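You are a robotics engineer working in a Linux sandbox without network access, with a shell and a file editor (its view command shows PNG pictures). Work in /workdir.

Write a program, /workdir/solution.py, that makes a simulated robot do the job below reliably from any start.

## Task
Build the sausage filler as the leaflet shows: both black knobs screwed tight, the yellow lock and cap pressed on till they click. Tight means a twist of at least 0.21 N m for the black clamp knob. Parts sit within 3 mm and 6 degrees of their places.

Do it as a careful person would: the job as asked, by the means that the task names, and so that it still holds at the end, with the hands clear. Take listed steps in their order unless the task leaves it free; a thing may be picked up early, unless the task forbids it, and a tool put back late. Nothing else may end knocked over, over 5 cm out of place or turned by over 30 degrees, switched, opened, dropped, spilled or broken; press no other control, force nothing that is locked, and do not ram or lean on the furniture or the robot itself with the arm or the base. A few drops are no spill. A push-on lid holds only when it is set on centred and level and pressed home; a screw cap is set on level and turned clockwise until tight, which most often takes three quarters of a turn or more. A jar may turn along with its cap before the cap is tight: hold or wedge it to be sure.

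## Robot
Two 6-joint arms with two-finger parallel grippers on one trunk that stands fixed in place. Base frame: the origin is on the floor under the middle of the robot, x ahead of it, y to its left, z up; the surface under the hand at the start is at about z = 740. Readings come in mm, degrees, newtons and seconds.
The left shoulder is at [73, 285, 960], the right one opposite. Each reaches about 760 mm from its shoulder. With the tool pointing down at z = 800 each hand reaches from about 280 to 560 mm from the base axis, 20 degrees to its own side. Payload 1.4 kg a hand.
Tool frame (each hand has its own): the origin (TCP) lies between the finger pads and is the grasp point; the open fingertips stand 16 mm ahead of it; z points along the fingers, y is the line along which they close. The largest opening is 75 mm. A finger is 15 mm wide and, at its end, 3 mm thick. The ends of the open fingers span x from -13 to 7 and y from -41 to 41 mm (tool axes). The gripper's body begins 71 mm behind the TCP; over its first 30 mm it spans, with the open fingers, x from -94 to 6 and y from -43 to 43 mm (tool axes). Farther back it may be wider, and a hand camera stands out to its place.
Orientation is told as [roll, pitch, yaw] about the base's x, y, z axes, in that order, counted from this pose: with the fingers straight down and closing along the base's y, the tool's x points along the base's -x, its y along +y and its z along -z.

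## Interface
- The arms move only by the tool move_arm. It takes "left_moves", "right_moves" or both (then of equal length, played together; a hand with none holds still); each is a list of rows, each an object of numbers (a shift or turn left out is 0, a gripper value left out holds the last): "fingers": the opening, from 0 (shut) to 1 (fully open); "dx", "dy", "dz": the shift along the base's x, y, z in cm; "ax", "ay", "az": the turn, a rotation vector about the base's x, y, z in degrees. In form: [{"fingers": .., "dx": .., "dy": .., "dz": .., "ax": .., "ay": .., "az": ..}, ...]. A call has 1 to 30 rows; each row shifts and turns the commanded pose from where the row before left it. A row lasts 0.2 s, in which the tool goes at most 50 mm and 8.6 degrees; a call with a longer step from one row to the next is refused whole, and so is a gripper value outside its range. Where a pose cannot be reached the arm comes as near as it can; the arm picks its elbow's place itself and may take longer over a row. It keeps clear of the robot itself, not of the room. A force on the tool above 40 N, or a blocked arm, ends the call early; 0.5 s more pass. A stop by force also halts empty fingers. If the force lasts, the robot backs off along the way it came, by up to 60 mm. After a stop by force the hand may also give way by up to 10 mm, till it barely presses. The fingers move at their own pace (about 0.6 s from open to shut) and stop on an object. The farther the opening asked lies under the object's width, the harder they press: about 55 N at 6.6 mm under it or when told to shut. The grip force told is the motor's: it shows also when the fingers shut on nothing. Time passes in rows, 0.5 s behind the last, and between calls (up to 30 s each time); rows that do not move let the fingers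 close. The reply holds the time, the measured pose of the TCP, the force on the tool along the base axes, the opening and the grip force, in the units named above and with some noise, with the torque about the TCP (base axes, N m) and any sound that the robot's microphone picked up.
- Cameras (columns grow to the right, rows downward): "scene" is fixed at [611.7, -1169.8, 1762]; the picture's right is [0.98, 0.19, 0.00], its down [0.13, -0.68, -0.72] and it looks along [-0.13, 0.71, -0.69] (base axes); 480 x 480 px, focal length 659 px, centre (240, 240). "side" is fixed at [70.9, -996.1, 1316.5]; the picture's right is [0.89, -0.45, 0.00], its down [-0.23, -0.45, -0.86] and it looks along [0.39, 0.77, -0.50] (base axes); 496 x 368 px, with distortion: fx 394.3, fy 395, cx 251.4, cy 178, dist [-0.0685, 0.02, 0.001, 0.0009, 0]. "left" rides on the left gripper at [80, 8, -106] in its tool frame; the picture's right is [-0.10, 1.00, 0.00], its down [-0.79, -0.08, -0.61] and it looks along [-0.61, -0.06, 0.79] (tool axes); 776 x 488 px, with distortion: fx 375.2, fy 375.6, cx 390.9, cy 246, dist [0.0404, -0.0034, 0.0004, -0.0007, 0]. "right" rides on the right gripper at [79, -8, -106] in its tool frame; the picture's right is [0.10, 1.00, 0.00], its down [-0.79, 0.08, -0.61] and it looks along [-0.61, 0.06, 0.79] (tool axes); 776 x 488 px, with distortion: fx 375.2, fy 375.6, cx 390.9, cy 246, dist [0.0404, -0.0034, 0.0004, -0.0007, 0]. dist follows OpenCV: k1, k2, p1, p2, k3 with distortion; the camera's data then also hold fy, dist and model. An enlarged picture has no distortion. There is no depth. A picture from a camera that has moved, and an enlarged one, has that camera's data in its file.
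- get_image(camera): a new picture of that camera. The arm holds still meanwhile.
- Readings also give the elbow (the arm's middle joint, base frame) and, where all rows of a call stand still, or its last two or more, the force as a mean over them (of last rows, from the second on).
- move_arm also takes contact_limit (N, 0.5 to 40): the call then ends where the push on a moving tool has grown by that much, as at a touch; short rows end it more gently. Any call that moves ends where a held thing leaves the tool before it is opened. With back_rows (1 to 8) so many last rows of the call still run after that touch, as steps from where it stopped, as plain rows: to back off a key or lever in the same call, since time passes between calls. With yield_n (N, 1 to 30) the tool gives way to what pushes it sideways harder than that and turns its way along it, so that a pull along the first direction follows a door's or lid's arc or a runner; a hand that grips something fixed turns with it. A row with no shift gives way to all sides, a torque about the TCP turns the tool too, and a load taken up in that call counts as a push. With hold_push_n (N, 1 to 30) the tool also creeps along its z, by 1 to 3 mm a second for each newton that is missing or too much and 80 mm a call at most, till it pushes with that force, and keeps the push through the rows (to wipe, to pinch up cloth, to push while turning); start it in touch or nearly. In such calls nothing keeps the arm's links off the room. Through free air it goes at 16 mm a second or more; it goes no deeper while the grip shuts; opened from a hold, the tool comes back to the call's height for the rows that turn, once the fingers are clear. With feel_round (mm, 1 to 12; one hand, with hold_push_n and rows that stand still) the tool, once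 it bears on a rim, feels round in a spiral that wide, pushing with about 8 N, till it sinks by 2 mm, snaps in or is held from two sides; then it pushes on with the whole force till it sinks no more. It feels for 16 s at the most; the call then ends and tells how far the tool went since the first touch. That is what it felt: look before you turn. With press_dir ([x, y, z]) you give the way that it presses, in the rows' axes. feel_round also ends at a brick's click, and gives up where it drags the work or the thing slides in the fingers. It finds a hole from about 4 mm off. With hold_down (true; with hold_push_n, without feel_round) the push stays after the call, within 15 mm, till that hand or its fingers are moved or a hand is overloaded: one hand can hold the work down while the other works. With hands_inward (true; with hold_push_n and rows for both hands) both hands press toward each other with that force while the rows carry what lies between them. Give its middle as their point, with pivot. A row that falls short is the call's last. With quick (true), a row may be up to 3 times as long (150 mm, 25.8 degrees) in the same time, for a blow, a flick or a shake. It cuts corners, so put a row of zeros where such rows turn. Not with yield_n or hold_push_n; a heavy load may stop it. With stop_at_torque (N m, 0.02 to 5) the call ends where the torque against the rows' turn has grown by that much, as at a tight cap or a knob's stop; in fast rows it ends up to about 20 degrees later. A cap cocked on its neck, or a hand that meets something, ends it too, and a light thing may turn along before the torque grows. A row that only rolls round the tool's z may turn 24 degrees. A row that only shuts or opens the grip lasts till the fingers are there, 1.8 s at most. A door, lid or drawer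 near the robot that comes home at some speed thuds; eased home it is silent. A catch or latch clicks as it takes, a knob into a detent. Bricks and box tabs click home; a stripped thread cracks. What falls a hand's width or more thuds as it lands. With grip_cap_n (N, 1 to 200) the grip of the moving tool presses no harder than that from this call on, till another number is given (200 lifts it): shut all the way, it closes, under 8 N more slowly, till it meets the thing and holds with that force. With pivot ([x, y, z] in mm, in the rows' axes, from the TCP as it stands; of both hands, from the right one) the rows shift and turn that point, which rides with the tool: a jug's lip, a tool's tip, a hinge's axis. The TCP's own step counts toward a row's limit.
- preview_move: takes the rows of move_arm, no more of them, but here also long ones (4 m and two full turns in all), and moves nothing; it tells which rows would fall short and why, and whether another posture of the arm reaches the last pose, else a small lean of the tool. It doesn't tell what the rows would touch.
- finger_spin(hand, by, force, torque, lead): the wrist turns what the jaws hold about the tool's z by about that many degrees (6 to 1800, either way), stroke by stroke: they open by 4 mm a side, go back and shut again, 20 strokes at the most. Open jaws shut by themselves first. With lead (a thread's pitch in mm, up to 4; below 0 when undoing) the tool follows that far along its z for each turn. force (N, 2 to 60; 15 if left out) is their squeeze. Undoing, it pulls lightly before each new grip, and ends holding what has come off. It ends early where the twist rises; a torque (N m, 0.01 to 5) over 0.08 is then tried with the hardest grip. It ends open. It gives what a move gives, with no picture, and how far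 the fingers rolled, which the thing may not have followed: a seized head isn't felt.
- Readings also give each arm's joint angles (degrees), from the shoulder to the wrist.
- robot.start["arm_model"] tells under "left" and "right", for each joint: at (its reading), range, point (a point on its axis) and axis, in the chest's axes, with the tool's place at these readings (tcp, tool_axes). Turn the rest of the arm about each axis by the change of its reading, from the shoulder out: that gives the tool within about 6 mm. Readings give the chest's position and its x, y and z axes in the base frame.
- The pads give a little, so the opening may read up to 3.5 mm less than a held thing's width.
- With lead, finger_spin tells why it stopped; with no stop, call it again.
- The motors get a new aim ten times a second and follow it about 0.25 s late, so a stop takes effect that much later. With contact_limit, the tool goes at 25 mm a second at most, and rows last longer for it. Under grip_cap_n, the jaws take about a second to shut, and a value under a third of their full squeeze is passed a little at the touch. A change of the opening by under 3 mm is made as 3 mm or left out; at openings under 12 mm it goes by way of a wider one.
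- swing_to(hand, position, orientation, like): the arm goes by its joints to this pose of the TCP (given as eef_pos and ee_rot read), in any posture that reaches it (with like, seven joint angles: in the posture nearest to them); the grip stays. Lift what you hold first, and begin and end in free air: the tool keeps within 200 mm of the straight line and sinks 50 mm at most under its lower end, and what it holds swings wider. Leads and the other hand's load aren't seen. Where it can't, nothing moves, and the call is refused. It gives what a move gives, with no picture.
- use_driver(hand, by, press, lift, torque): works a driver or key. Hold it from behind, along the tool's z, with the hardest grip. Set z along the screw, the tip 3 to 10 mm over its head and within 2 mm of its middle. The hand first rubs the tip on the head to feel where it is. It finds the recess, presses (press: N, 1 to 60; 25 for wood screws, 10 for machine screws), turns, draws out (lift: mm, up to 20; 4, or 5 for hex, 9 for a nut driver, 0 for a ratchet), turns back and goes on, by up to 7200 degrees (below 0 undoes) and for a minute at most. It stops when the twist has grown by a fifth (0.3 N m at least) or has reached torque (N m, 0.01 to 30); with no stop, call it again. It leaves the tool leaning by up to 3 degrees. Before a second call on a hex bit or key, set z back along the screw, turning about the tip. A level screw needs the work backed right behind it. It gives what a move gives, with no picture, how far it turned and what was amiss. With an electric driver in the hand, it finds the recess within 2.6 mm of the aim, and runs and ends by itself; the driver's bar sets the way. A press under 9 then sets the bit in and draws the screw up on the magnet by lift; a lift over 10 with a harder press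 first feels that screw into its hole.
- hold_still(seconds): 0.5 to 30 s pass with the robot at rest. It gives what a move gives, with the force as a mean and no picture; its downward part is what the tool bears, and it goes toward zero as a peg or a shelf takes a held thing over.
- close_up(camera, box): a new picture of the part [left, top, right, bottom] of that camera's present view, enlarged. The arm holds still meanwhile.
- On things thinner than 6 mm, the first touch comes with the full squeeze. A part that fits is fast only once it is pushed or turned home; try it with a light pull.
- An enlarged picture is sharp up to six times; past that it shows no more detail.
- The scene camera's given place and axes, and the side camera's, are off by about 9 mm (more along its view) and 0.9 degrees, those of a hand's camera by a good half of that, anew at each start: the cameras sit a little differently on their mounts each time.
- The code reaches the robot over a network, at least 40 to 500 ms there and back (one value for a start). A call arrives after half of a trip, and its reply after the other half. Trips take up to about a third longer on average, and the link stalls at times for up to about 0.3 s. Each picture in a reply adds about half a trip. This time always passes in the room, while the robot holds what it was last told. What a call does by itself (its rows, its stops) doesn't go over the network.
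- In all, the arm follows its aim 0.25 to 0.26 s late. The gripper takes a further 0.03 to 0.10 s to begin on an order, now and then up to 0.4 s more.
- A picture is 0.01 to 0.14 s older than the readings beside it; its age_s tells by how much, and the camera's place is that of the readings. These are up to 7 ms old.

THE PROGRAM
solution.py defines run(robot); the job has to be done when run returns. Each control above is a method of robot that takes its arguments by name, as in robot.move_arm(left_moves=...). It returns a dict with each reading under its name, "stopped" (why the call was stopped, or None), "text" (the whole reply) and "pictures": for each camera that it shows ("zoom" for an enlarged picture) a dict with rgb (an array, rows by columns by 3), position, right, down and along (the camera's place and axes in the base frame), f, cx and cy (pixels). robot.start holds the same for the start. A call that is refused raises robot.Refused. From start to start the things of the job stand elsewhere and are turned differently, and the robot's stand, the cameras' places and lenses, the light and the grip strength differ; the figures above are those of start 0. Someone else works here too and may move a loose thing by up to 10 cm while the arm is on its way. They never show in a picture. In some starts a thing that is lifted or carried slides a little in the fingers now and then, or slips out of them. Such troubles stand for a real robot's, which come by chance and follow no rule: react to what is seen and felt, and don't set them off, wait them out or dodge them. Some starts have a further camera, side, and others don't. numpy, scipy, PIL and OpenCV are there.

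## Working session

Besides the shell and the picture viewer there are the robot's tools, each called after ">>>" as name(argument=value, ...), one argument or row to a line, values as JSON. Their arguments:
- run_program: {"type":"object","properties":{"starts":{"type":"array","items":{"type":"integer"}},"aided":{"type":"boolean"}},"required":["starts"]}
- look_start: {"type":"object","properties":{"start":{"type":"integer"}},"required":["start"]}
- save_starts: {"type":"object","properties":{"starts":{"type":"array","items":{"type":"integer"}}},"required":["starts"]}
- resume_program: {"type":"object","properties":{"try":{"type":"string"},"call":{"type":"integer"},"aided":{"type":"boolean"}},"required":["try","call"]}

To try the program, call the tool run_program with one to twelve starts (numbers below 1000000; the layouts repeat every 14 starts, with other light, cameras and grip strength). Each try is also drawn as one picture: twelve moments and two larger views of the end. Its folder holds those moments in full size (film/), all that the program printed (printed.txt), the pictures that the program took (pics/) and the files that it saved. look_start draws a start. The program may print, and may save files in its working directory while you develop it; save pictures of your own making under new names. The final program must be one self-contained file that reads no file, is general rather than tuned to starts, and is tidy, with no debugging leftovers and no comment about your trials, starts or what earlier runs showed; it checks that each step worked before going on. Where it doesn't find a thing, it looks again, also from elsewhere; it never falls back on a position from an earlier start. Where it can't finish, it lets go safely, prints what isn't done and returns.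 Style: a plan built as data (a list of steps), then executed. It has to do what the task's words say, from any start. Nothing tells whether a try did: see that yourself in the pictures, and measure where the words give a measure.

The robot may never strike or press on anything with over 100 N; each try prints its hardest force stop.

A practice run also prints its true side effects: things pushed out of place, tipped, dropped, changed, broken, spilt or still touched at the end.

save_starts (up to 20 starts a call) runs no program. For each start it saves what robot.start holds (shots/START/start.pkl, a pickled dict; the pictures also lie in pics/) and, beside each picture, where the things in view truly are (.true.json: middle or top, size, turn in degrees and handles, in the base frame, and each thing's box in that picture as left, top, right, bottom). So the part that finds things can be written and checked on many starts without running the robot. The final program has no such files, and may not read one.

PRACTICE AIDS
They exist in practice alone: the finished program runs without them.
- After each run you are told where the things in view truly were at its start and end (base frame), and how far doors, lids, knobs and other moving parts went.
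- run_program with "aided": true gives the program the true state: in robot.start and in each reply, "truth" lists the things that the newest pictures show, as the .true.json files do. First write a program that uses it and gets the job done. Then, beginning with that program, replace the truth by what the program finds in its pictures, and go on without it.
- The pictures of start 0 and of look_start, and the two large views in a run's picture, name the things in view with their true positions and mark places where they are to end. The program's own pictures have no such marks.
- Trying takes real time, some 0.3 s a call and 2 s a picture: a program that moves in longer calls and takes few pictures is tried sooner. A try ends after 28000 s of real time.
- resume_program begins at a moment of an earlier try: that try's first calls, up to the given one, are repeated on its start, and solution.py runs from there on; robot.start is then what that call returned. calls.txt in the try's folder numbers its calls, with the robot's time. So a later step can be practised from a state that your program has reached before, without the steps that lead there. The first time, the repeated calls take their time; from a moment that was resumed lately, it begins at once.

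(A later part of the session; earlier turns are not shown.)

```bash
cd /workdir && sed -n 1,290p src/l_planning.py
```

```text
# ---------------------------------------------------------------- keeping clear

LINK_RADIUS = 44.0
HAND_MARGINS = np.r_[np.tile(np.interp(FINGER_POINTS[:, 2], (-60, -5), (6, 1)), 2), np.full(len(HOUSING_POINTS), 7.0)]
TABLE_MARGINS = np.r_[np.tile(np.interp(FINGER_POINTS[:, 2], (-50, 0), (4, -2.5)), 2), np.zeros(len(HOUSING_POINTS))]


def link_points(arm, joints):
    """Points on the axes of the upper arm, the forearm, the wrist and its motor."""
    places = carry(arm.root, chain(arm.side, joints)[1])
    shares = [np.linspace(0, 1, count + 1)[1:, None] for count in (8, 8, 3, 3)]
    links = [places[..., k:k + 1, :] * (1 - share) + places[..., k + 1:k + 2, :] * share for k, share in enumerate(shares)]
    return np.concatenate(links, -2)[..., 3:, :]


class Limb:
    """An arm and its load, standing still, as a thing to keep clear of."""

    def __init__(self, arm, rise=0.0):
        self.links = link_points(arm, arm.joints) + rise * UP
        bodies = [Body(HOUSING, arm.tool), *arm.hand()[:2], *filter(None, [arm.held])]
        self.bodies = [Body(body.shape, shift(z=rise) @ body.at) for body in bodies]

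    def gaps(self, points):
        gaps = np.min([body.gaps(points, 105.0) for body in self.bodies], 0)
        near = ((points > self.links.min(0) - 120) & (points < self.links.max(0) + 120)).all(1)
        away = np.linalg.norm(points[near, None] - self.links, axis=2).min(1) - LINK_RADIUS
        gaps[near] = np.minimum(gaps[near], away)
        return gaps - 28


def clearance(arm, joints, opening, obstacles, load=None):
    """How much room, beyond the least that it needs, the arm has in each of these postures."""
    joints = np.atleast_2d(joints)
    own = hand_skin(opening) if load is None else np.vstack([hand_skin(opening), load])
    tools, links = arm.tools(joints), link_points(arm, joints)
    points = np.concatenate([own @ tools[:, :3, :3].transpose(0, 2, 1) + tools[:, None, :3, 3], links], 1)
    rest = np.r_[np.zeros(len(own) - len(HAND_MARGINS)), np.full(links.shape[1], LINK_RADIUS + 5)]
    gaps = np.min([thing.gaps(points.reshape(-1, 3)) for thing in (Body(STAND, np.eye(4)), *obstacles)], 0)
    return np.minimum(gaps.reshape(len(joints), -1) - np.r_[HAND_MARGINS, rest],
                      points[..., 2] - TABLE - np.r_[TABLE_MARGINS, rest]).min(1)


def strain(arm, joints):
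    """How awkward postures are for fine work; without end where they cannot be taken."""
    room, joints = headroom(joints), np.nan_to_num(joints)
    tools, places = chain(arm.side, joints)
    radius = np.linalg.norm((tools[..., :3, 3] - arm.shoulder)[..., :2], axis=-1)
    cost = (5 / np.maximum(room, 1) + ((joints[..., 4] - 90) / 45) ** 2 + (joints[..., 5] / 110) ** 2
            + (radius / 520) ** 4 + (210 / np.maximum(radius, 1)) ** 4)
    clear = STAND.distance(places[..., 2:, :]).min(-1) > LINK_RADIUS + 12
    return np.where((room > 2.5) & clear, cost, np.inf)


def straight(arm, start, goal, step=6.0):
    """The joints along a straight line between two poses of the tool."""
    move = between(start, goal)
    count = int(max(norm(move[:3]) / step, norm(move[3:]) / 3)) + 2
    return arm.solve(np.array([nudged(start, share * move) for share in np.linspace(0, 1, count)]))


def route(arm, goal, obstacles, margin=16.0):
    """Postures through which the arm gets to the goal with room to spare; None if there is no way."""
    load = None if arm.held is None else carry(arm.grip, arm.held.shape.skin[:350])
    ends = np.array([arm.joints, goal])
    end_tools, end_room = arm.tools(ends), clearance(arm, ends, arm.opening, obstacles, load)

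    def passable(a, b):
        joints = np.linspace(a, b, int(np.abs(b - a).max() / 1.5) + 2)
        for some in (joints[::6], joints):
            away = np.linalg.norm(arm.tools(some)[:, None, :3, 3] - end_tools[:, :3, 3], axis=2)
            need = np.minimum(margin, (end_room - 3 + 0.1 * away).min(1))
            if (clearance(arm, some, arm.opening, obstacles, load) < need).any():
                return False
        return True

    if passable(*ends):
        return list(ends)
    nodes = [*ends]
    for tool, joints in zip(end_tools, ends):
        for rise, back, tilt in itertools.product((45, 100, 170, 240), (0, 70, 150), (0, 14)):
            own = turn("z", -arm.side * joints[0])[:3, :3]
            nodes.append(arm.solve(nudged(tool, np.r_[own @ (-back, 0, rise), own @ (0, -tilt, 0)])))
        nodes += [arm.solve(nudged(tool, step)) for step in CHANCE.normal((0, 0, 50, 0, 0, 0), (55, 55, 45, 10, 10, 15), (30, 6))]
    for _ in range(40):
        swing = -arm.side * CHANCE.uniform(ends[:, 0].min() - 12, ends[:, 0].max() + 12)
        nodes.append(arm.posture(swing, *CHANCE.uniform((230, 0, 0, 880), (560, 45, 0, 1120))))
        nodes[-1][5] = CHANCE.uniform(*np.sort(ends[:, 5]))
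    nodes = np.array(nodes[2:])[np.isfinite(strain(arm, np.array(nodes[2:])))]
    nodes = np.vstack([ends, nodes[clearance(arm, nodes, arm.opening, obstacles, load) > 0.6 * margin]])
    costs = np.linalg.norm((nodes[:, None] - nodes) * (1, 1, 0.8, 0.7, 0.7, 0.5), axis=2) + 15
    checked = {(0, 1)}
    costs[0, 1] = costs[1, 0] = np.inf
    for _ in range(250):
        before, way = dijkstra(costs, indices=1, return_predecessors=True)[1], [0]
        while before[way[-1]] >= 0:
            way.append(before[way[-1]])
        if len(way) == 1:
            return None
        for a, b in zip(way, way[1:]):
            if (a, b) not in checked and not passable(nodes[a], nodes[b]):
                costs[a, b] = costs[b, a] = np.inf
                break
            checked.add((a, b))
        else:
            return list(nodes[way])
    return None


def watch_posts(watcher, arm, scene, spot, sink):
    """Postures, best first, from which the watcher's camera sees the arm's work at a spot and leaves it room."""
    choices = vantages(watcher, spot, (190, 560), (0, 65), 6000)
    rays = (watcher.tools(choices) @ watcher.mount)[:, :3, 3] - spot
    own, away = (arm.tool @ arm.mount)[:2, 3] - spot[:2], np.linalg.norm(rays, axis=1)
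    alike = rays[:, :2] @ own / norm(own) / np.linalg.norm(rays[:, :2], axis=1)
    costs = away / 250 + alike ** 2 + ((rays[:, 2] / away - 0.55) / 0.3) ** 2 + 0.15 * strain(watcher, choices)
    limbs = [Limb(arm, rise) for rise in (-sink, 0, 30)]
    things = [scene.base, *scene.parts]
    marks = [arm.held.skin[:40]] if arm.held else []
    marks.append(np.vstack([thing.skin for thing in (scene.base, *scene.built)]))
    marks[-1] = marks[-1][np.argsort(np.linalg.norm(marks[-1] - spot, axis=1))[:400:10]]
    posts = []
    for some in np.array_split(np.argsort(costs), len(costs) // 60 + 1):
        if len(posts) < 25 and len(some):
            for k in some[clearance(watcher, choices[some], 0, [*scene.obstacles(), *limbs]) > 22][:15]:
                hidden = [np.any([body.hides(spot + rays[k], points) for body in (*limbs[1].bodies, *things)], 0).mean()
                          for points in marks]
                posts.append((costs[k] + 3 * sum(hidden), k))
    return [choices[k] for _, k in sorted(posts)]


# ---------------------------------------------------------------- choosing how to hold a part

HOVER = 40.0


@dataclass
class Move:
    """How a part goes from one place to another: both poses are those on which the grip lies."""
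    arm: Arm
    grip: Grip
    shape: Shape
    source: np.ndarray
    goal: np.ndarray
    cost: float


def freed(grip):
    """The fingers' gap that lets go of a part."""
    return min(grip.width + 12, grip.opening, WIDEST)


def hold_costs(arm, holds, poses, rise):
    """The strain of each of the tool's poses on a part for each of the part's poses, there and lifted."""
    tools = poses[None] @ np.array(holds)[:, None]
    return (strain(arm, arm.solve(tools)) + strain(arm, arm.solve(shift(z=rise) @ tools))) / 2


def has_room(arm, tool, opening, rise, obstacles):
    """Whether the hand can come straight down to this pose."""
    joints = arm.solve(np.array([shift(z=z) @ tool for z in spaced(0, rise, 14)]))
    return all(clearance(arm, some, opening, obstacles).min() > 0 for some in (joints[:1], joints[1:]))


def hemmed_in(tool, opening, obstacles):
    """Whether the hand could not rise from this pose straight up into free air."""
    points = (carry(tool, hand_skin(opening)[::3]) + np.outer(range(60, 241, 30), UP)[:, None]).reshape(-1, 3)
    return min(thing.gaps(points).min() for thing in obstacles) < 8


def can_take(arm, grip, part, source, obstacles):
    """Whether the hand has room to come down on a part and to shut, and the part to turn square in it."""
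    tool, others = source @ grip.approach, [thing for thing in obstacles if thing is not part]
    if not has_room(arm, tool, grip.opening, HOVER, [part, *others]) or not has_room(arm, tool, grip.width, 1, others):
        return False
    turned = carry(tool @ inverse(grip.tool), part.shape.skin)
    return grip.skew is None or all(thing.gaps(turned).min() > min(4, thing.gaps(part.skin).min() - 1) for thing in others)


def takers(arms, part, obstacles):
    """The arms and grips that can take a part among the obstacles, easiest first, each with its cost."""
    grips, sources = part.kind.grips, part.at @ part.kind.symmetry
    options = [(arm, grip, grip.cost + costs) for arm in arms
               for grip, costs in zip(grips, hold_costs(arm, [grip.approach for grip in grips], sources, HOVER))]
    for arm, grip, costs in sorted(options, key=lambda option: option[2].min()):
        for k in np.argsort(costs)[:np.isfinite(costs).sum()]:
            if can_take(arm, grip, part, sources[k], obstacles):
                yield arm, grip, costs[k]
                break


def plan_move(arms, part, goal, rise, obstacles, later, rough=False, effort=400):
    """The easiest way for one arm to take a part among the obstacles and to set it down among the later ones."""
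    kind = part.kind
    grips = [grip for grip in kind.grips if rough or not grip.rough]
    sources, goals = part.at @ kind.symmetry, goal @ kind.symmetry
    options = []
    for arm in arms:
        taking = hold_costs(arm, [grip.approach for grip in grips], sources, HOVER)
        setting = 1.5 * hold_costs(arm, [grip.tool for grip in grips], goals, rise)
        options += [(grip.cost + a.min() + b.min(), arm, grip, a, b) for grip, a, b in zip(grips, taking, setting)]
    best, checks = None, itertools.count()

    def easiest(poses, costs, fits):
        return next(((poses[k], costs[k]) for k in np.argsort(costs)[:np.isfinite(costs).sum()]
                     if next(checks) < effort and fits(poses[k])), (None, np.inf))

    for least, arm, grip, taking, setting in sorted(options, key=lambda option: option[0]):
        if least >= (best.cost if best else np.inf):
            break
        source, first = easiest(sources, taking, lambda at: can_take(arm, grip, part, at, obstacles))
        if source is not None:
            first += 2 * hemmed_in(source @ grip.approach, grip.opening, obstacles)
            target, second = easiest(goals, setting, lambda at: all(
                has_room(arm, at @ grip.tool, gap, height, later) for gap, height in ((freed(grip), rise), (grip.width, 1))))
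            if grip.cost + first + second < (best.cost if best else np.inf):
                best = Move(arm, grip, part.shape, source, target, grip.cost + first + second)
    return best


def in_the_way(move, rise, parts):
    """Those of the parts that leave no room for a move, and the cells of the table that it needs."""
    arm, grip, taken = move.arm, move.grip, Body(move.shape, move.source)
    needed = [footprint(Body(shape, tool), 30) for tool in (move.source @ grip.approach, move.goal @ grip.tool)
              for shape in (HOUSING, BLADE)]
    return [part for part in parts if not can_take(arm, grip, taken, move.source, [part])
            or not has_room(arm, move.goal @ grip.tool, freed(grip), rise, [part])], np.any(needed, 0)


@dataclass
class Stage:
    """The filler as it stands before a step, the pose at which the step's part is let go, and the room over it."""
    filler: list
    seat: np.ndarray
    rise: float


def staged(step, base):
    before = itertools.takewhile(lambda other: other is not step, PLAN)
    built = [Body(other.kind.shape, base @ other.seat) for other in before if other.action == "fit_part"]
    return Stage([Body(BASE, base), *built], base @ shift(z=step.release) @ step.seat, step.entries[0] + 14)


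def last_fitting(kind):
    return [step for step in PLAN if step.action == "fit_part" and step.kind is kind][-1]


class Padded:
    """A body with a margin round it."""

    def __init__(self, body, margin):
        self.body, self.margin = body, margin

    def gaps(self, points):
        return self.body.gaps(points) - self.margin


def crowded(arms, scene, parts, base, margin):
    """Those of the parts that no hand could take when their turn comes, with the filler being built there."""
    fixed, found = scene.obstacles(scene.base, *scene.parts), []
    for part in parts:
        filler = [Padded(body, margin) for body in staged(last_fitting(part.kind), base).filler]
        if not any(takers(arms, part, [*fixed, *filler])) and any(takers(arms, part, fixed)):
            found.append(part)
    return found


def parking_places(scene, part, taken, count=900):
    """Poses at which a part would lie free on the table, outside the cells that are taken."""
    for body in scene.bodies(part):
        taken = taken | footprint(body, 8 + 0.15 * (body.skin[:, 2].max() - TABLE))
    room = np.minimum(scene.room, distance_map(~taken))
    outline = carry(part.kind.lying, part.shape.skin[:80])
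    spots = GROUND[(room > 30) & (GROUND[..., 0] > 240) & (GROUND[..., 0] < 660) & (np.abs(GROUND[..., 1]) < 600)]
    places = [shift(*spot) @ turn("z", CHANCE.uniform(0, 360)) for spot in CHANCE.permutation(spots)[:count]]
    places = [(on_map(room, carry(place, outline)).min(), place @ part.kind.lying) for place in places]
    return [(25 / free, place) for free, place in places if free > 18]


def plan_parking(arms, scene, part, taken, obstacles, stage):
    """A way to lay a part on a free spot from where it can be brought to its seat, or at least be taken again."""
    kind, later = part.kind, scene.obstacles(part)
    then = [*scene.obstacles(part, scene.base, *scene.built), *stage.filler]
    holds = {arm: [] for arm in arms}
    for arm, grip, cost in itertools.islice(takers(arms, part, obstacles), 24):
        holds[arm].append((grip.tool, cost))
    fine = [grip for grip in kind.grips if not grip.rough and grip.skew is None]
    seating = {arm: np.minimum(hold_costs(arm, [grip.tool for grip in fine], stage.seat @ kind.symmetry, stage.rise).min(1), 20)
```

```bash
cd /workdir && sed -n 291,520p src/l_planning.py
```

```text
               + [grip.cost for grip in fine] for arm in arms}
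    choices = []
    for cost, place in parking_places(scene, part, taken)[:250 * any(holds.values())]:
        poses = place @ kind.symmetry[::len(kind.symmetry) // 8 + 1]
        there = min((hold_costs(arm, tools, poses, HOVER).min(1) + costs).min()
                    for arm in arms if holds[arm] for tools, costs in [zip(*holds[arm])])
        if np.isfinite(there):
            onward = min((hold_costs(arm, [grip.tool for grip in fine], poses, HOVER).min(1) + seating[arm]).min() for arm in arms)
            choices.append((cost + there + onward + norm((place - part.at)[:3, 3]) / 400, Part(kind, place)))
    choices = [parked for cost, parked in sorted(choices, key=lambda choice: choice[0])[:12] if np.isfinite(cost)]
    tests = [lambda parked: plan_move(arms, parked, stage.seat, stage.rise, then, then, effort=120),
             lambda parked: any(takers(arms, parked, then))]
    moves = (test(parked) and plan_move(arms, part, parked.at, HOVER, obstacles, later, True)
             for test in tests for parked in choices)
    return next(filter(None, moves), None)


# ---------------------------------------------------------------- choosing how to press and to turn

def press_poses(top, tilts=(8, 14, 20, 27, 35)):
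    """The poses at which the shut fingertips stand on a point."""
    return np.array([pinch(top, heading, tilt, 0.3) for heading in range(0, 360, 10) for tilt in tilts])


def press_costs(arm, tools):
    """The strain of pressing down from these poses; it grows with the load on the soft wrist."""
    joints = arm.solve(tools)
    bend = np.linalg.norm(arm.give(np.nan_to_num(joints), -UP, (0, 0, 16))[..., 3:], axis=-1)
    return strain(arm, joints) + strain(arm, arm.solve(shift(z=15) @ tools)) / 2 + (bend / 0.2) ** 2


def plan_press(arms, top, obstacles):
    """The arm and the tool's pose for pressing down on a point."""
    tools = press_poses(top)
    options = [(cost, arm, tool) for arm in arms for cost, tool in zip(press_costs(arm, tools), tools) if np.isfinite(cost)]
    for _, arm, tool in sorted(options, key=lambda option: option[0]):
        if has_room(arm, tool, 0, 15, obstacles):
            return arm, tool
    raise Setback("no hand has the room to press")


def plan_strokes(arms, seat, obstacles):
    """The arm and the tool's poses, 5 degrees apart, for its best clockwise stroke on a knob."""
    best = (8, None, None)
    for arm, grip in itertools.product(arms, [grip for grip in KNOB.grips if not grip.rough]):
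        outward = shift(*seat[:3, 3]) @ turn("z", bearing(seat[:3, 3] - arm.shoulder))
        tools = np.array([outward @ turn("z", angle) @ grip.tool for angle in range(100, -101, -5)])
        joints = arm.solve(tools)
        fine = (headroom(joints) > 5) & np.isfinite(strain(arm, joints))
        if fine.any():
            fine[fine] = clearance(arm, joints[fine], grip.opening, obstacles) > 1
        for first, last in np.flatnonzero(np.diff(np.r_[0, fine, 0])).reshape(-1, 2):
            best = max(best, (last - first - 4 * grip.cost, arm, tools[first:last]), key=lambda option: option[0])
    if best[1] is None:
        raise Setback("no hand can turn the knob")
    return best[1:]


# ---------------------------------------------------------------- choosing where the base goes

PLATE = np.vstack([np.c_[spaced(-95, 95, 12), np.full(17, y)] for y in (-70, -5, 60)]
                  + [np.c_[np.full(12, x), spaced(-70, 60, 12)] for x in (-95, 95)])
SWAY = 95.0


def placed(states, points):
    """Points of the base on the table for states (x, y, yaw) of the base."""
    return np.asarray(points, float) @ turns(2, states[..., 2])[..., :2, :2].swapaxes(-1, -2) + states[..., None, :2]


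def state_pose(states):
    poses = np.zeros(states.shape[:-1] + (4, 4))
    poses[..., :3, :3], poses[..., :2, 3], poses[..., 2:, 3] = turns(2, states[..., 2]), states[..., :2], (TABLE, 1)
    return poses


def drawn(states, rods, pulls, steps=12):
    """The states that the base passes when one of its rods is drawn straight across the table."""
    passed = []
    for _ in range(steps):
        lever = rods[:, None] * ROD_X * turns(2, states[:, 2])[:, :2, 0]
        across = lever[:, ::-1] * (-1, 1)
        spin = (across * pulls).sum(1) / steps / (SWAY ** 2 + ROD_X ** 2)
        states = states + np.c_[pulls / steps - spin[:, None] * across, np.degrees(spin)]
        passed.append(states)
    return np.array(passed)


@dataclass
class Need:
    """Ways to do an awkward step: the tool's poses on the base, low and lifted, the fingers' gaps and the costs."""
    tools: np.ndarray
    gaps: np.ndarray
    costs: np.ndarray
    filler: list


def bench_needs():
    needs = []
    for step in PLAN:
        if step.action == "press":
            stage, top = staged(last_fitting(step.kind), np.eye(4)), carry(step.seat, (0, 0, step.kind.shape.high[2] + 2))
            ways = [(tool, 0, 15, 0) for tool in press_poses(top, (14,))]
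        elif step.kind in (NOZZLE, LOCK, BRIDGE):
            stage = staged(step, np.eye(4))
            ways = [(stage.seat @ spin @ grip.tool, freed(grip), stage.rise, grip.cost)
                    for grip in step.kind.grips for spin in step.kind.symmetry if not grip.rough and grip.skew is None]
        else:
            continue
        ways = [([tool, shift(z=rise) @ tool], gap, cost) for tool, gap, rise, cost in ways
                if all((body.distance(carry(tool, hand_skin(gap))) > HAND_MARGINS).all() for body in stage.filler)]
        needs.append(Need(*map(np.array, zip(*ways[::len(ways) // 20 + 1])), stage.filler))
    return needs


def unmet(arms, needs, base, obstacles, margin):
    """How many of the needs find no hand that has room for them with the base at this pose."""
    def met(need):
        things = [*(Padded(thing, margin) for thing in (Body(STAND, np.eye(4)), *obstacles)),
                  *(Body(body.shape, base @ body.at) for body in need.filler)]
        return any(np.isfinite(strain(arm, joints)).all() and clearance(arm, joints, gap, things).min() > 0
                   for arm in arms for joints, gap in zip(arm.solve(base @ need.tools), need.gaps))

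    return sum(not met(need) for need in needs)


def bench_costs(arms, needs, states):
    """How awkward the work is with the base in these states."""
    cells, back = np.unique(np.round(states / (8, 8, 4)) * (8, 8, 4), axis=0, return_inverse=True)
    costs = np.full((len(needs), len(cells)), 20.0)
    for arm, (cost, need) in itertools.product(arms, zip(costs, needs)):
        near = np.flatnonzero(np.linalg.norm(cells[:, :2] - arm.shoulder[:2], axis=1) < 540)
        for some in np.array_split(near, len(near) // 200 + 1):
            joints = arm.solve(state_pose(cells[some])[:, None, None] @ need.tools)
            awkward = strain(arm, joints) + np.maximum(9 - headroom(joints), 0)
            cost[some] = np.minimum(cost[some], (awkward.mean(2) + need.costs).min(1))
    return costs.sum(0)[back.ravel()] + (np.maximum(340 - states[:, 0], 0) / 20) ** 2


def carrying_costs(arms, parts):
    """Gives a function that tells, for a pose of the base, how awkward it is to bring the parts to their seats."""
    grips = {part: [grip for grip in part.kind.grips if not grip.rough] for part in parts}
    taking = {(arm, part): hold_costs(arm, [grip.approach for grip in grips[part]], part.at @ part.kind.symmetry, HOVER).min(1)
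              + [grip.cost for grip in grips[part]] for arm in arms for part in parts}

    def cost(part, base):
        stage, holds = staged(last_fitting(part.kind), base), [grip.tool for grip in grips[part]]
        seats = stage.seat @ part.kind.symmetry[::len(part.kind.symmetry) // 12 + 1]
        direct = min((taking[arm, part] + 1.5 * hold_costs(arm, holds, seats, stage.rise).min(1)).min() for arm in arms)
        return min(direct, 7 + part.shape.reach / 8)

    return lambda base: sum(cost(part, base) for part in parts) / 2


@dataclass
class Draw:
    """One pull on a rod: the poses that the base passes, where it is to end up, and the parts and cells in its way."""
    rod: int
    poses: np.ndarray
    goal: np.ndarray
    in_the_way: list
    swept: np.ndarray


def plan_draws(arms, scene, needs, count=2400):
    """The first pulls of the best ways to draw the base to a better place in one or two pulls, best first."""
    start, fixed = np.r_[scene.base.at[:2, 3], bearing(scene.base.at[:, 0])], scene.obstacles(scene.base, *scene.parts)
    rooms = [scene.room, *(distance_map(~footprint(part, 0)) for part in scene.loose)]
    spare = [min(14, on_map(room, placed(start, PLATE)).min() - 2) for room in rooms]
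    stuck = crowded(arms, scene, scene.loose, scene.base.at, 0)
    hard = np.array([True, *(part in stuck for part in scene.loose)])

    carrying = carrying_costs(arms, scene.loose)

    def flaws(base, margin):
        return 20 * (unmet(arms, needs, base, fixed, margin) + len(crowded(arms, scene, stuck, base, margin)))

    def rate(ways):
        states, costs, stages = np.tile(start, (len(ways), 1)), np.zeros(len(ways)), []
        for rods, pulls in zip(ways[:, :, 0].T, ways[:, :, 1:].swapaxes(0, 1)):
            hitch, length = states[:, :2] + rods[:, None] * ROD_X * turns(2, states[:, 2])[:, :2, 0], np.hypot(*pulls.T)
            radii = np.linalg.norm(np.array([hitch, hitch + pulls]) - [[[arm.shoulder[:2]]] for arm in arms], axis=3)
            fine = (np.abs(radii - 500) < 180).all(1).any(0) & (np.abs(length - 150) < 130) & ((hitch + pulls)[:, 0] > 300)
            costs += np.where(length > 0, np.where(fine, 3 + length / 200, np.inf), 0)
            stages.append(drawn(states, rods, pulls))
            states = stages[-1][-1]
        passed = np.vstack(stages)
        plates = placed(passed[1::2], PLATE)
        touched = np.array([on_map(room, plates).min((0, 2)) < least for room, least in zip(rooms, spare)])
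        fine = np.isfinite(costs) & ~touched[hard].any(0)
        costs[fine] += bench_costs(arms, needs, states[fine]) + touched[:, fine].sum(0)
        order = np.flatnonzero(fine)[np.argsort(costs[fine])]
        firsts = np.unique(np.c_[ways[order, 0, 0], np.round(states[order] / (25, 25, 12))], axis=0, return_index=True)[1]
        return order[np.sort(firsts)], costs, passed, touched[1:]

    ways = np.dstack([CHANCE.choice((-1, 1), (count, 2)), CHANCE.normal((-50, 0), 80, (count, 2, 2))])
    ways[::2, 1, 1:] = 0
    for spread in (30, 15, 8):
        best = ways[rate(ways)[0][:120]]
        ways = np.vstack([best, *(best + CHANCE.normal(0, (0, spread, spread), best.shape) * (best != 0) for _ in range(12))])
    order, costs, passed, touched = rate(ways)
    idle = bench_costs(arms, needs, start[None])[0] + carrying(scene.base.at) + flaws(scene.base.at, 0)
    queue = sorted((costs[k] + carrying(state_pose(passed[-1, k])), False, k) for k in order[:70])
    while queue and queue[0][0] < idle:
        cost, checked, k = heapq.heappop(queue)
        goal = state_pose(passed[-1, k])
        if not checked:
            heapq.heappush(queue, (cost + flaws(goal, 10), True, k))
            continue
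        swept = np.zeros(CELLS[::-1], np.uint8)
        for plate in (placed(start, PLATE), *placed(passed[:, k], PLATE)):
            cv2.fillConvexPoly(swept, cv2.convexHull(np.rint((plate - CORNER) / CELL).astype(np.int32)), 1)
        yield Draw(ways[k, 0, 0], state_pose(np.vstack([start, passed[2:12:3, k]])), goal,
                   list(itertools.compress(scene.loose, touched[:, k])), morph(swept, cv2.MORPH_DILATE, 15))


def plan_hitch(arms, draw, obstacles):
    """The arm and the tool's poses for a draw: before the rod, on it, at the pull's end, and clear again."""
    options = []
    rods = [carry(at, (draw.rod * ROD_X, 0, 0)) for at in draw.poses]
    for arm, skew, tilt, height in itertools.product(arms, range(-60, 61, 15), (56, 64), (85, 100, 115)):
        tools = [hand_at(rod + height * UP, bearing(rod - arm.shoulder) + skew, tilt) @ shift(z=-7) for rod in rods]
        away = [shift(*-42 * tool[:2, 2] / norm(tool[:2, 2])) @ tool for tool in (tools[0], tools[-1])]
        tools = np.array([away[0], *tools, away[1]])
        options.append((strain(arm, arm.solve(tools)).mean() + (height - 85) / 40, arm, tools))
    for cost, arm, tools in sorted(options, key=lambda option: option[0]):
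        checks = zip(arm.solve(tools), [draw.poses[0], *draw.poses, draw.poses[-1]])
        if np.isfinite(cost) and all(clearance(arm, joints, 30, [*obstacles, Body(BASE, at)])[0] > 0 for joints, at in checks):
            return arm, tools
    return None
```

```bash
cd /workdir && sed -n 1,380p src/m_skills.py
```

```text
# ---------------------------------------------------------------- looking closely

def refit(views, body, others, reach, guesses=(), level=False):
    """Corrects a body's pose, or one of some further guesses at it, that may be off by the reach.

    Gives the support of its edges, and their number.
    """
    view, tries = views[-1], []
    for guess in (body.at, *guesses):
        start = Body(body.shape, guess)
        ray = (start.middle - view.eye) / norm(start.middle - view.eye)
        for step in [np.zeros(3), *slide(view, start, others, reach)[:3]]:
            step = step - level * ray * step[2] * ray[2] / max(ray[2] ** 2, 0.3)
            trial = Body(body.shape, shift(*step) @ guess, body.slack)
            support, count = fit(views, [trial], others, (3, 1.5, 0.7, 0.5))[0]
            tries.append((support * count / (count + 12) - 0.006 * norm((trial.at - body.at)[:3, 3]), support, count, trial.at))
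    _, support, count, body.at = max(tries, key=lambda item: item[0])
    return support, count


def reconciled(step, own, other):
    """Shifts of the work and of a part that may square two cameras' views, when the other sees the part off by a step.

    Each camera is least sure along its own line of sight.
    """
    across, aside = (way - other * (way @ other) for way in (step, own))
    found = []
    for gap in (own * (across @ aside) / (aside @ aside + 0.05), step, across, across - 3.5 * other, across + 3.5 * other):
        if all(norm(gap - old) > 1.5 for old in found):
            found.append(gap)
    return [(-gap, 0 * gap) for gap in found] + [(0 * step, step)] * (norm(step) > 1.5)


def borne_out(support, count):
    """Whether so much support of so many edges is more than chance would give."""
    return support > 0.33 + 12 / (count + 18)


def nearest_turn(kind, at, wanted):
    """Of the poses that look like this one, the one that is turned most like the wanted one."""
    if kind.symmetry is ROUND:
        return at @ turn("z", bearing((inverse(at) @ wanted)[:, 0]))
    return min(at @ kind.symmetry, key=lambda other: norm(between(other, wanted)[3:]))


def grips_well(arm, grip):
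    return abs(arm.opening - grip.width + 1.5) < 4


def sits_well(offset, step):
    """Whether a part that far from its seat lies on it, or only as far over it as a later push or turn will take it."""
    return norm(offset[:2]) < 2.8 and -3 < offset[2] < step.stop + 3 and norm(offset[3:5]) < (3 if step.drop else 5.5)


def box(body, margin):
    return carry(body.at, around(body.shape.middle, (body.shape.high - body.shape.low) / 2 + margin))


# ---------------------------------------------------------------- the work

ATTEMPTS = 6
# How a part may swing about the pads that hold it.
PIVOTS = np.array([shift(z=10) @ turn("y", swing) @ shift(z=-10) for swing in (-10, -5, 5, 10)])
# The flange's way into its slot: x, y and height from the slot's mouth, its roll, and the force on it.
SIDLE = ((6, -2.8, 6, 8, None), (6, -2.8, -3, 8, (0, 0, -0.5)), (6, 1, -3, 8, (0, 2, -1)), (-5, 1, -5, 8, (-4, 1.5, -1)),
         (-3, 0.5, -11, 5, (-2.5, 0.5, -1.5)), (0, 0, -16, 0, (0, 0, -0.5)))


class Builder:
    """Does the steps of the plan."""

    def __init__(self, robot):
        self.rig, self.scene, self.watcher, self.move = Rig(robot), None, None, None
        self.arms, self.troubled = self.rig.arms, False
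        self.troubles = Setback, robot.Refused, ValueError, cv2.error

    def do(self, step):
        """Does a step; after a setback it backs out, looks round and tries again. Tells whether it is done."""
        for attempt in range(ATTEMPTS):
            try:
                self.troubled = attempt > 0
                if self.troubled:
                    self.back_out()
                    self.look_round()
                getattr(self, step.action)(step)
                return True
            except self.troubles as setback:
                print(f"Setback: {setback}.")
        return False

    def back_out(self):
        """Lifts both hands clear, puts back what they hold and brings them to rest."""
        for arm in self.arms:
            move = self.move if arm.held else None
            if move and not grips_well(arm, move.grip):
                arm.held = None
            self.rig.follow({arm: np.array([arm.joints] * 2)}, free=False)
            if not arm.held and arm.opening > 4:
                self.rig.fingers(arm, freed(move.grip) if move else arm.opening + 8)
            self.rise(arm, 130 if arm.held else np.clip(TABLE + 290 - arm.tool[2, 3], 0, 60))
        if any(arm.held for arm in self.arms):
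            self.move.grip.cost += 1
            self.lay_down(replace(self.move, goal=self.move.source), self.move.grip.approach)
        self.rest()

    def rest(self, step=None):
        """Brings both hands up and away from the work."""
        arm = self.rig.other(self.watcher or self.arms[0])
        if self.scene:
            self.travel(arm, rest_posture(arm))

    def give_up(self):
        """Puts down what the hands hold and brings them clear, as far as that can be done."""
        for _ in range(3):
            with contextlib.suppress(*self.troubles):
                return self.back_out()

    # ---- getting about

    def drive(self, arm, goal):
        """Brings an arm to these joint angles round all that is in its way. Tells whether there is such a way."""
        for margin, pace in ((16, 26 if arm.held else 34), (4, 14)):
            way = route(arm, goal, [*self.scene.obstacles(arm.held), Limb(self.rig.other(arm))], margin)
            if way and not self.rig.follow({arm: joined(*way)}, pace):
                raise Setback(f"the {arm.name} hand was stopped on its way")
            if way:
                if arm.astray:
                    self.rig.regain(arm)
                return True
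        return False

    def retire(self, arm):
        return np.abs(arm.joints - rest_posture(arm)).max() < 5 or self.drive(arm, rest_posture(arm))

    def travel(self, arm, goal):
        """Brings an arm to these joint angles, the other one out of its way first."""
        other, self.watcher = self.rig.other(arm), None
        if not self.retire(other) and not (self.retire(arm) and self.retire(other)):
            raise Setback(f"there is no free way for the {other.name} hand")
        if np.abs(arm.joints - goal).max() > 0.5 and not self.drive(arm, goal):
            if not (self.retire(arm) and self.drive(arm, goal)):
                raise Setback(f"there is no free way for the {arm.name} hand")

    def spread(self, arm, gap):
        """Sets the gap of the empty fingers, after drawing back if they lack the room."""
        if abs(gap - arm.opening) > 3:
            if min(clearance(arm, arm.joints, opening, self.scene.obstacles())[0]
                   for opening in np.linspace(arm.opening, gap, 8)) < 8:
                self.travel(arm, rest_posture(arm))
            self.rig.fingers(arm, gap)

    def glide(self, arm, tool, pace=10.0, **options):
        """Moves the tool along a straight line. Tells whether the move ran to its end."""
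        path = straight(arm, arm.tool, tool)
        if headroom(path).min() < -1.5:
            raise Setback(f"the {arm.name} hand cannot reach there")
        return self.rig.follow({arm: path}, pace, **options)

    def rise(self, arm, height, pace=10.0):
        """Moves the tool straight up, or down, as far as the arm allows."""
        path = arm.solve(np.array([shift(z=z) @ arm.tool for z in np.linspace(0, height, int(abs(height) / 5) + 2)]))
        path = path[np.minimum.accumulate(headroom(path)) > min(headroom(path[0]) - 0.5, 1)]
        return len(path) < 2 or self.rig.follow({arm: path}, pace, free=False)

    def settle(self, arm, tool, point, tolerance, tries=6, free=True):
        """Corrects the joints' stick and slip till a point of the tool would meet its goal by the shoulder's lift alone.

        The wrist, whose steps are the finest, stands in for the other joints where it can.
        """
        for _ in range(tries):
            rates, wanted = arm.rates(arm.joints, point), arm.solve(tool) - arm.joints
            if not np.isfinite(wanted).all():
                raise Setback(f"the {arm.name} hand cannot reach there")
            for idle in ([0, 2, 5], [0, 2], [0], [2], []):
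                moves = wanted.copy()
                moves[idle] = 0
                moves[[1, 3, 4]] += np.linalg.solve(rates[[1, 3, 4]].T, (wanted - moves) @ rates)
                twist = between(arm.tools(arm.joints + moves), tool)[3:]
                if norm(twist[:2]) < 1.2 and abs(twist[2]) < 0.8:
                    break
            moves[1] *= abs(moves[1] * rates[1, 2]) > 1.8
            if not moves[[0, 1, 2, 5]].any() and norm(moves @ rates) < tolerance:
                return
            if not self.rig.follow({arm: arm.joints + [0 * moves, moves]}, 5, free=free) or norm(arm.force) > 25:
                raise Setback(f"the {arm.name} hand meets something")

    def dipped(self, arm, joints, point, depth):
        """The joints after the shoulder alone has lowered a point of the tool by that much."""
        return joints - (0, depth / arm.rates(joints, point)[1, 2], 0, 0, 0, 0)

    # ---- seeing

    def survey(self, step):
        """Learns the arms' errors and finds all things."""
        for arm in self.arms:
            if arm.opening < WIDEST - 3:
                self.rig.fingers(arm, WIDEST)
        measure_cameras(self.rig)
        shots = sweep(self.rig)
        scene = Scene(calibrate_on_base(self.rig, spot_base(shots)[:2, 3]))
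        scene.take_in(shots)
        self.scene = scene

    def look_round(self):
        """Finds the base and the loose parts anew."""
        scene = self.scene
        if scene:
            for arm in self.arms:
                self.spread(arm, 0)
            top = max(body.skin[:, 2].max() for body in (scene.base, *scene.parts))
            shots = sweep(self.rig, CHANCE.uniform(-10, 10), top + 47)
            scene.move_base(spot_base(shots, scene.work().shape))
            scene.take_in(shots)

    def overlook(self, arm):
        """Finds the base anew from above, near where it is taken to be."""
        middle = carry(self.scene.base.at, (0, 0, 50))
        choices = vantages(arm, middle, (280, 450), (-15, 35))
        choices = choices[arm.tools(choices)[:, 2, 3] > 1000]
        for goal in choices[np.argsort(strain(arm, choices))[:30:10]]:
            self.travel(arm, goal)
            view = self.rig.look(arm)
            support, camera = sight_base(view, middle[:2])
            if support > 0.7:
                return self.scene.move_base(levelled(view.camera.at @ inverse(camera)))
        raise Setback("the base is not where it was")

    def sight(self, arm, part, views, reach):
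        """Adds a close view of a lying part and corrects its pose. Tells whether it is there."""
        views.append(self.rig.look(arm, box(part, reach)))
        ray = (part.middle - views[-1].eye) / norm(part.middle - views[-1].eye)
        guesses = [shift(*away * ray[:2]) @ part.at for away in (-14, -7, 7, 14) if len(views) == 1 and ray[2] > -0.6]
        seen, others = Body(part.shape, part.at, (4, 4, 2, 0.06, 0.06, 8)), self.scene.bodies(part)
        support, count = refit(views, seen, others, reach, guesses, True)
        if part.kind is WASHER and on_map(self.scene.wood, seen.skin).any():
            tipped = Body(part.shape, seen.at, (3, 3, 1.5, 5, 5, 1))
            leaning_poses = [shift(*seen.at[:2, 3], TABLE + 4.2) @ spin @ turn("x", 21) for spin in spins(8)]
            better = refit(views, tipped, others, 5, leaning_poses, True)
            if better[0] > support + 0.05 and lean(tipped.at) > 8:
                (support, count), seen, part.stance = better, tipped, tipped.at
        found = borne_out(support, count)
        if found:
            part.at = nearest_turn(part.kind, seen.at, part.at)
        if found and part.kind is PISTON:
            self.sight_square(arm, part)
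        return found

    def sight_square(self, arm, piston):
        """Corrects the piston's turn by a close look at its spindle's square end."""
        view = self.rig.look(arm, carry(piston.at, around((0, 0, 165), (12, 12, 18))))
        tries = [Body(SPINDLE_END, piston.at @ turn("z", spin), (2, 2, 2, 0.1, 0.1, 5)) for spin in range(-45, 45, 15)]
        best = max(tries, key=lambda end: refit([view], end, arm.hand(), 5)[0])
        piston.at = piston.at @ turn("z", bearing((inverse(piston.at) @ best.at)[:, 0]))

    def sight_held(self, arm, reach, view=None):
        """Corrects the held part's pose in the fingers. Tells whether it was made out."""
        view, back = copy.copy(view or self.rig.look(arm, box(arm.held, reach))), inverse(arm.tool)
        view.camera = Body(None, arm.mount)
        others = [Body(body.shape, back @ body.at) for body in (*arm.hand(), *self.scene.bodies(arm.held))]
        seen = Body(arm.held.shape, arm.grip, (1.5, 0.5, 1.5, 1, 3, 1))
        found = borne_out(*refit([view], seen, others, reach, PIVOTS @ arm.grip))
        if found:
            arm.hold(arm.held, arm.tool @ seen.at)
        return found

    def sight_work(self, arm, reach=10):
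        """Corrects the pose of the base and all that is built on it. Tells whether it was made out."""
        work = self.scene.work()
        support, count = refit([self.rig.look(arm)], work, [*arm.hand(), *self.scene.loose], reach)
        if support > 0.55 and count > 100:
            self.scene.move_base(work.at)
        return support > 0.55 and count > 100

    def watch(self, arm, spot, sink):
        """Brings the other hand's camera to where it sees this hand's work, if there is such a place."""
        watcher = self.rig.other(arm)
        self.spread(watcher, 0)
        for post in watch_posts(watcher, arm, self.scene, carry(self.scene.base.at, spot), sink)[:4]:
            with contextlib.suppress(Setback):
                if self.drive(watcher, post):
                    self.watcher = watcher
                    return

    def compare(self, arm, part, spot, host=None):
        """Looks at the work and at a part by it, most closely round a spot, and corrects both poses.

        A host is a built-in part whose seat is corrected too. Tells whether all was made out.
        """
        scene, rig = self.scene, self.rig
        close = around(carry(scene.base.at, spot), np.array([1, 1, 0.5]) * min(part.shape.reach + 8, 50))
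        views = [rig.look(arm), rig.look(arm, close)]
        if part is arm.held:
            self.sight_held(arm, 4, views[part.shape.reach < 50])
        work, seen = scene.work(part), Body(part.shape, part.at, (1, 1, 1, 1, 1, 1) if part is arm.held else (3, 3, 3, 3, 3, 4))
        others = [*arm.hand(), *(body for body in scene.loose if body is not part)]
        moved = copy.copy(work)
        support, count = refit(views[:1], moved, [seen, *others], 10)
        work.at = moved.at if support > 0.62 and count > 100 else work.at
        camera, starts = Body(None, np.eye(4)), [np.zeros((2, 3))]
        if self.watcher:
            far = [rig.look(self.watcher, np.vstack([box(scene.base, 0), box(part, 0)])), rig.look(self.watcher, close)]
            moved = Body(work.shape, work.at, (5, 5, 5, 0.4, 0.4, 0.7))
            refit(far[:1], moved, [seen, *others], 16)
            camera = far[0].camera = far[1].camera = Body(None, work.at @ inverse(moved.at) @ far[0].camera.at)
            moved = Body(part.shape, seen.at, (2, 2, 2, 1, 1, 1))
            pivoted = arm.tool @ PIVOTS @ inverse(arm.tool) @ seen.at
            refit(far, moved, [work, *others], 9, pivoted if part is arm.held and part.shape.reach > 40 else ())
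            views, step, camera.slack = views + far, moved.middle - seen.middle, (5, 5, 5, 0.4, 0.4, 0.4)
            seen.at = shift(*-step) @ moved.at if norm(between(seen.at, moved.at)[3:5]) > 2.5 else seen.at
            starts = reconciled(step, *(unit(close.mean(0) - view.eye) for view in views[::2]))
        poses, tries = (work.at, camera.at, seen.at), []
        for of_work, of_part in starts:
            work.at, camera.at, seen.at = (shift(*step) @ at for step, at in zip((of_work, of_work, of_part), poses))
            supports = fit(views, [work, seen], others, (2.5, 1.2, 0.6))
            tries.append((supports[0][0] + supports[1][0], supports, work.at, seen.at, camera.at))
        _, supports, work.at, seen.at, camera.at = max(tries, key=lambda item: item[0])
        if supports[0][0] < 0.5 or not all(borne_out(*support) for support in supports):
            return False
        if host:
            upright = work.at @ nudged(host.place, between(host.place, host.seat) * (0, 0, 0, 0, 0, 1))
            work.shape, moved = scene.work(host).shape, Body(host.shape, upright, (0.4, 0.4, 0.3, 0.2, 0.2, 3))
            if borne_out(*fit(views, [work, seen, moved], others, (2, 1, 0.5))[2]):
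                host.seat = inverse(work.at) @ moved.at
        scene.move_base(work.at)
        if part is arm.held:
            arm.hold(part, seen.at)
        else:
            part.at = nearest_turn(part.kind, seen.at, part.at)
        return True

    # ---- taking and setting down

    def take(self, part, move):
        """Picks a part up. Tells whether it lay as the move expects; if not, the move has to be planned anew."""
        arm, grip, views = move.arm, move.grip, []
        self.move, part.at, part.stance = move, move.source, move.source
        self.spread(arm, grip.opening)
        grip.cost += 1
        self.travel(arm, arm.solve(shift(z=HOVER) @ part.at @ grip.approach))
        grip.cost -= 1
        if not self.sight(arm, part, views, 16):
            raise Setback(f"the {part.kind.name} is not where it was")
        change = between(move.source, part.at)
        if norm(change[:3]) > 12 or norm(change[3:]) > 7:
            part.lay(part.at)
            return False
        grip.cost += 1
        self.glide(arm, shift(z=16) @ part.at @ grip.approach)
        self.sight(arm, part, views, 5)
        self.grasp(arm, part, grip, HOVER)
        grip.cost -= 1
        return True

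    def grasp(self, arm, part, grip, height):
        """Comes down on a part from just above it, shuts the fingers and lifts it by that height."""
        tool = part.at @ grip.approach
        self.settle(arm, shift(z=16) @ tool, np.zeros(3), 2.0, 2)
        self.glide(arm, tool, 6)
        self.settle(arm, tool, np.zeros(3), 2.2, 3)
        self.rig.fingers(arm, 0)
        if not grips_well(arm, grip):
            raise Setback(f"the fingers missed the {part.kind.name}")
        held = inverse(arm.tool) @ tool @ inverse(grip.tool)
        arm.hold(part, arm.tool @ nudged(held, between(held, inverse(grip.tool)) * (0, 1, 0, 1, 0, 1)))
        self.rise(arm, height)
        if not self.sight_held(arm, 6) or not grips_well(arm, grip):
            raise Setback(f"the {part.kind.name} is not in the fingers")

    def let_go(self, arm, grip, height):
        arm.held = None
        self.glide(arm, arm.tool, free=False)
        self.rig.fingers(arm, freed(grip))
        self.rise(arm, height)

    def lay_down(self, move, hold):
        """Sets the held part down at the move's goal, with the tool at that pose on it."""
        arm, part, self.move = move.arm, move.arm.held, move
        self.travel(arm, arm.solve(shift(z=HOVER) @ move.goal @ hold))
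```

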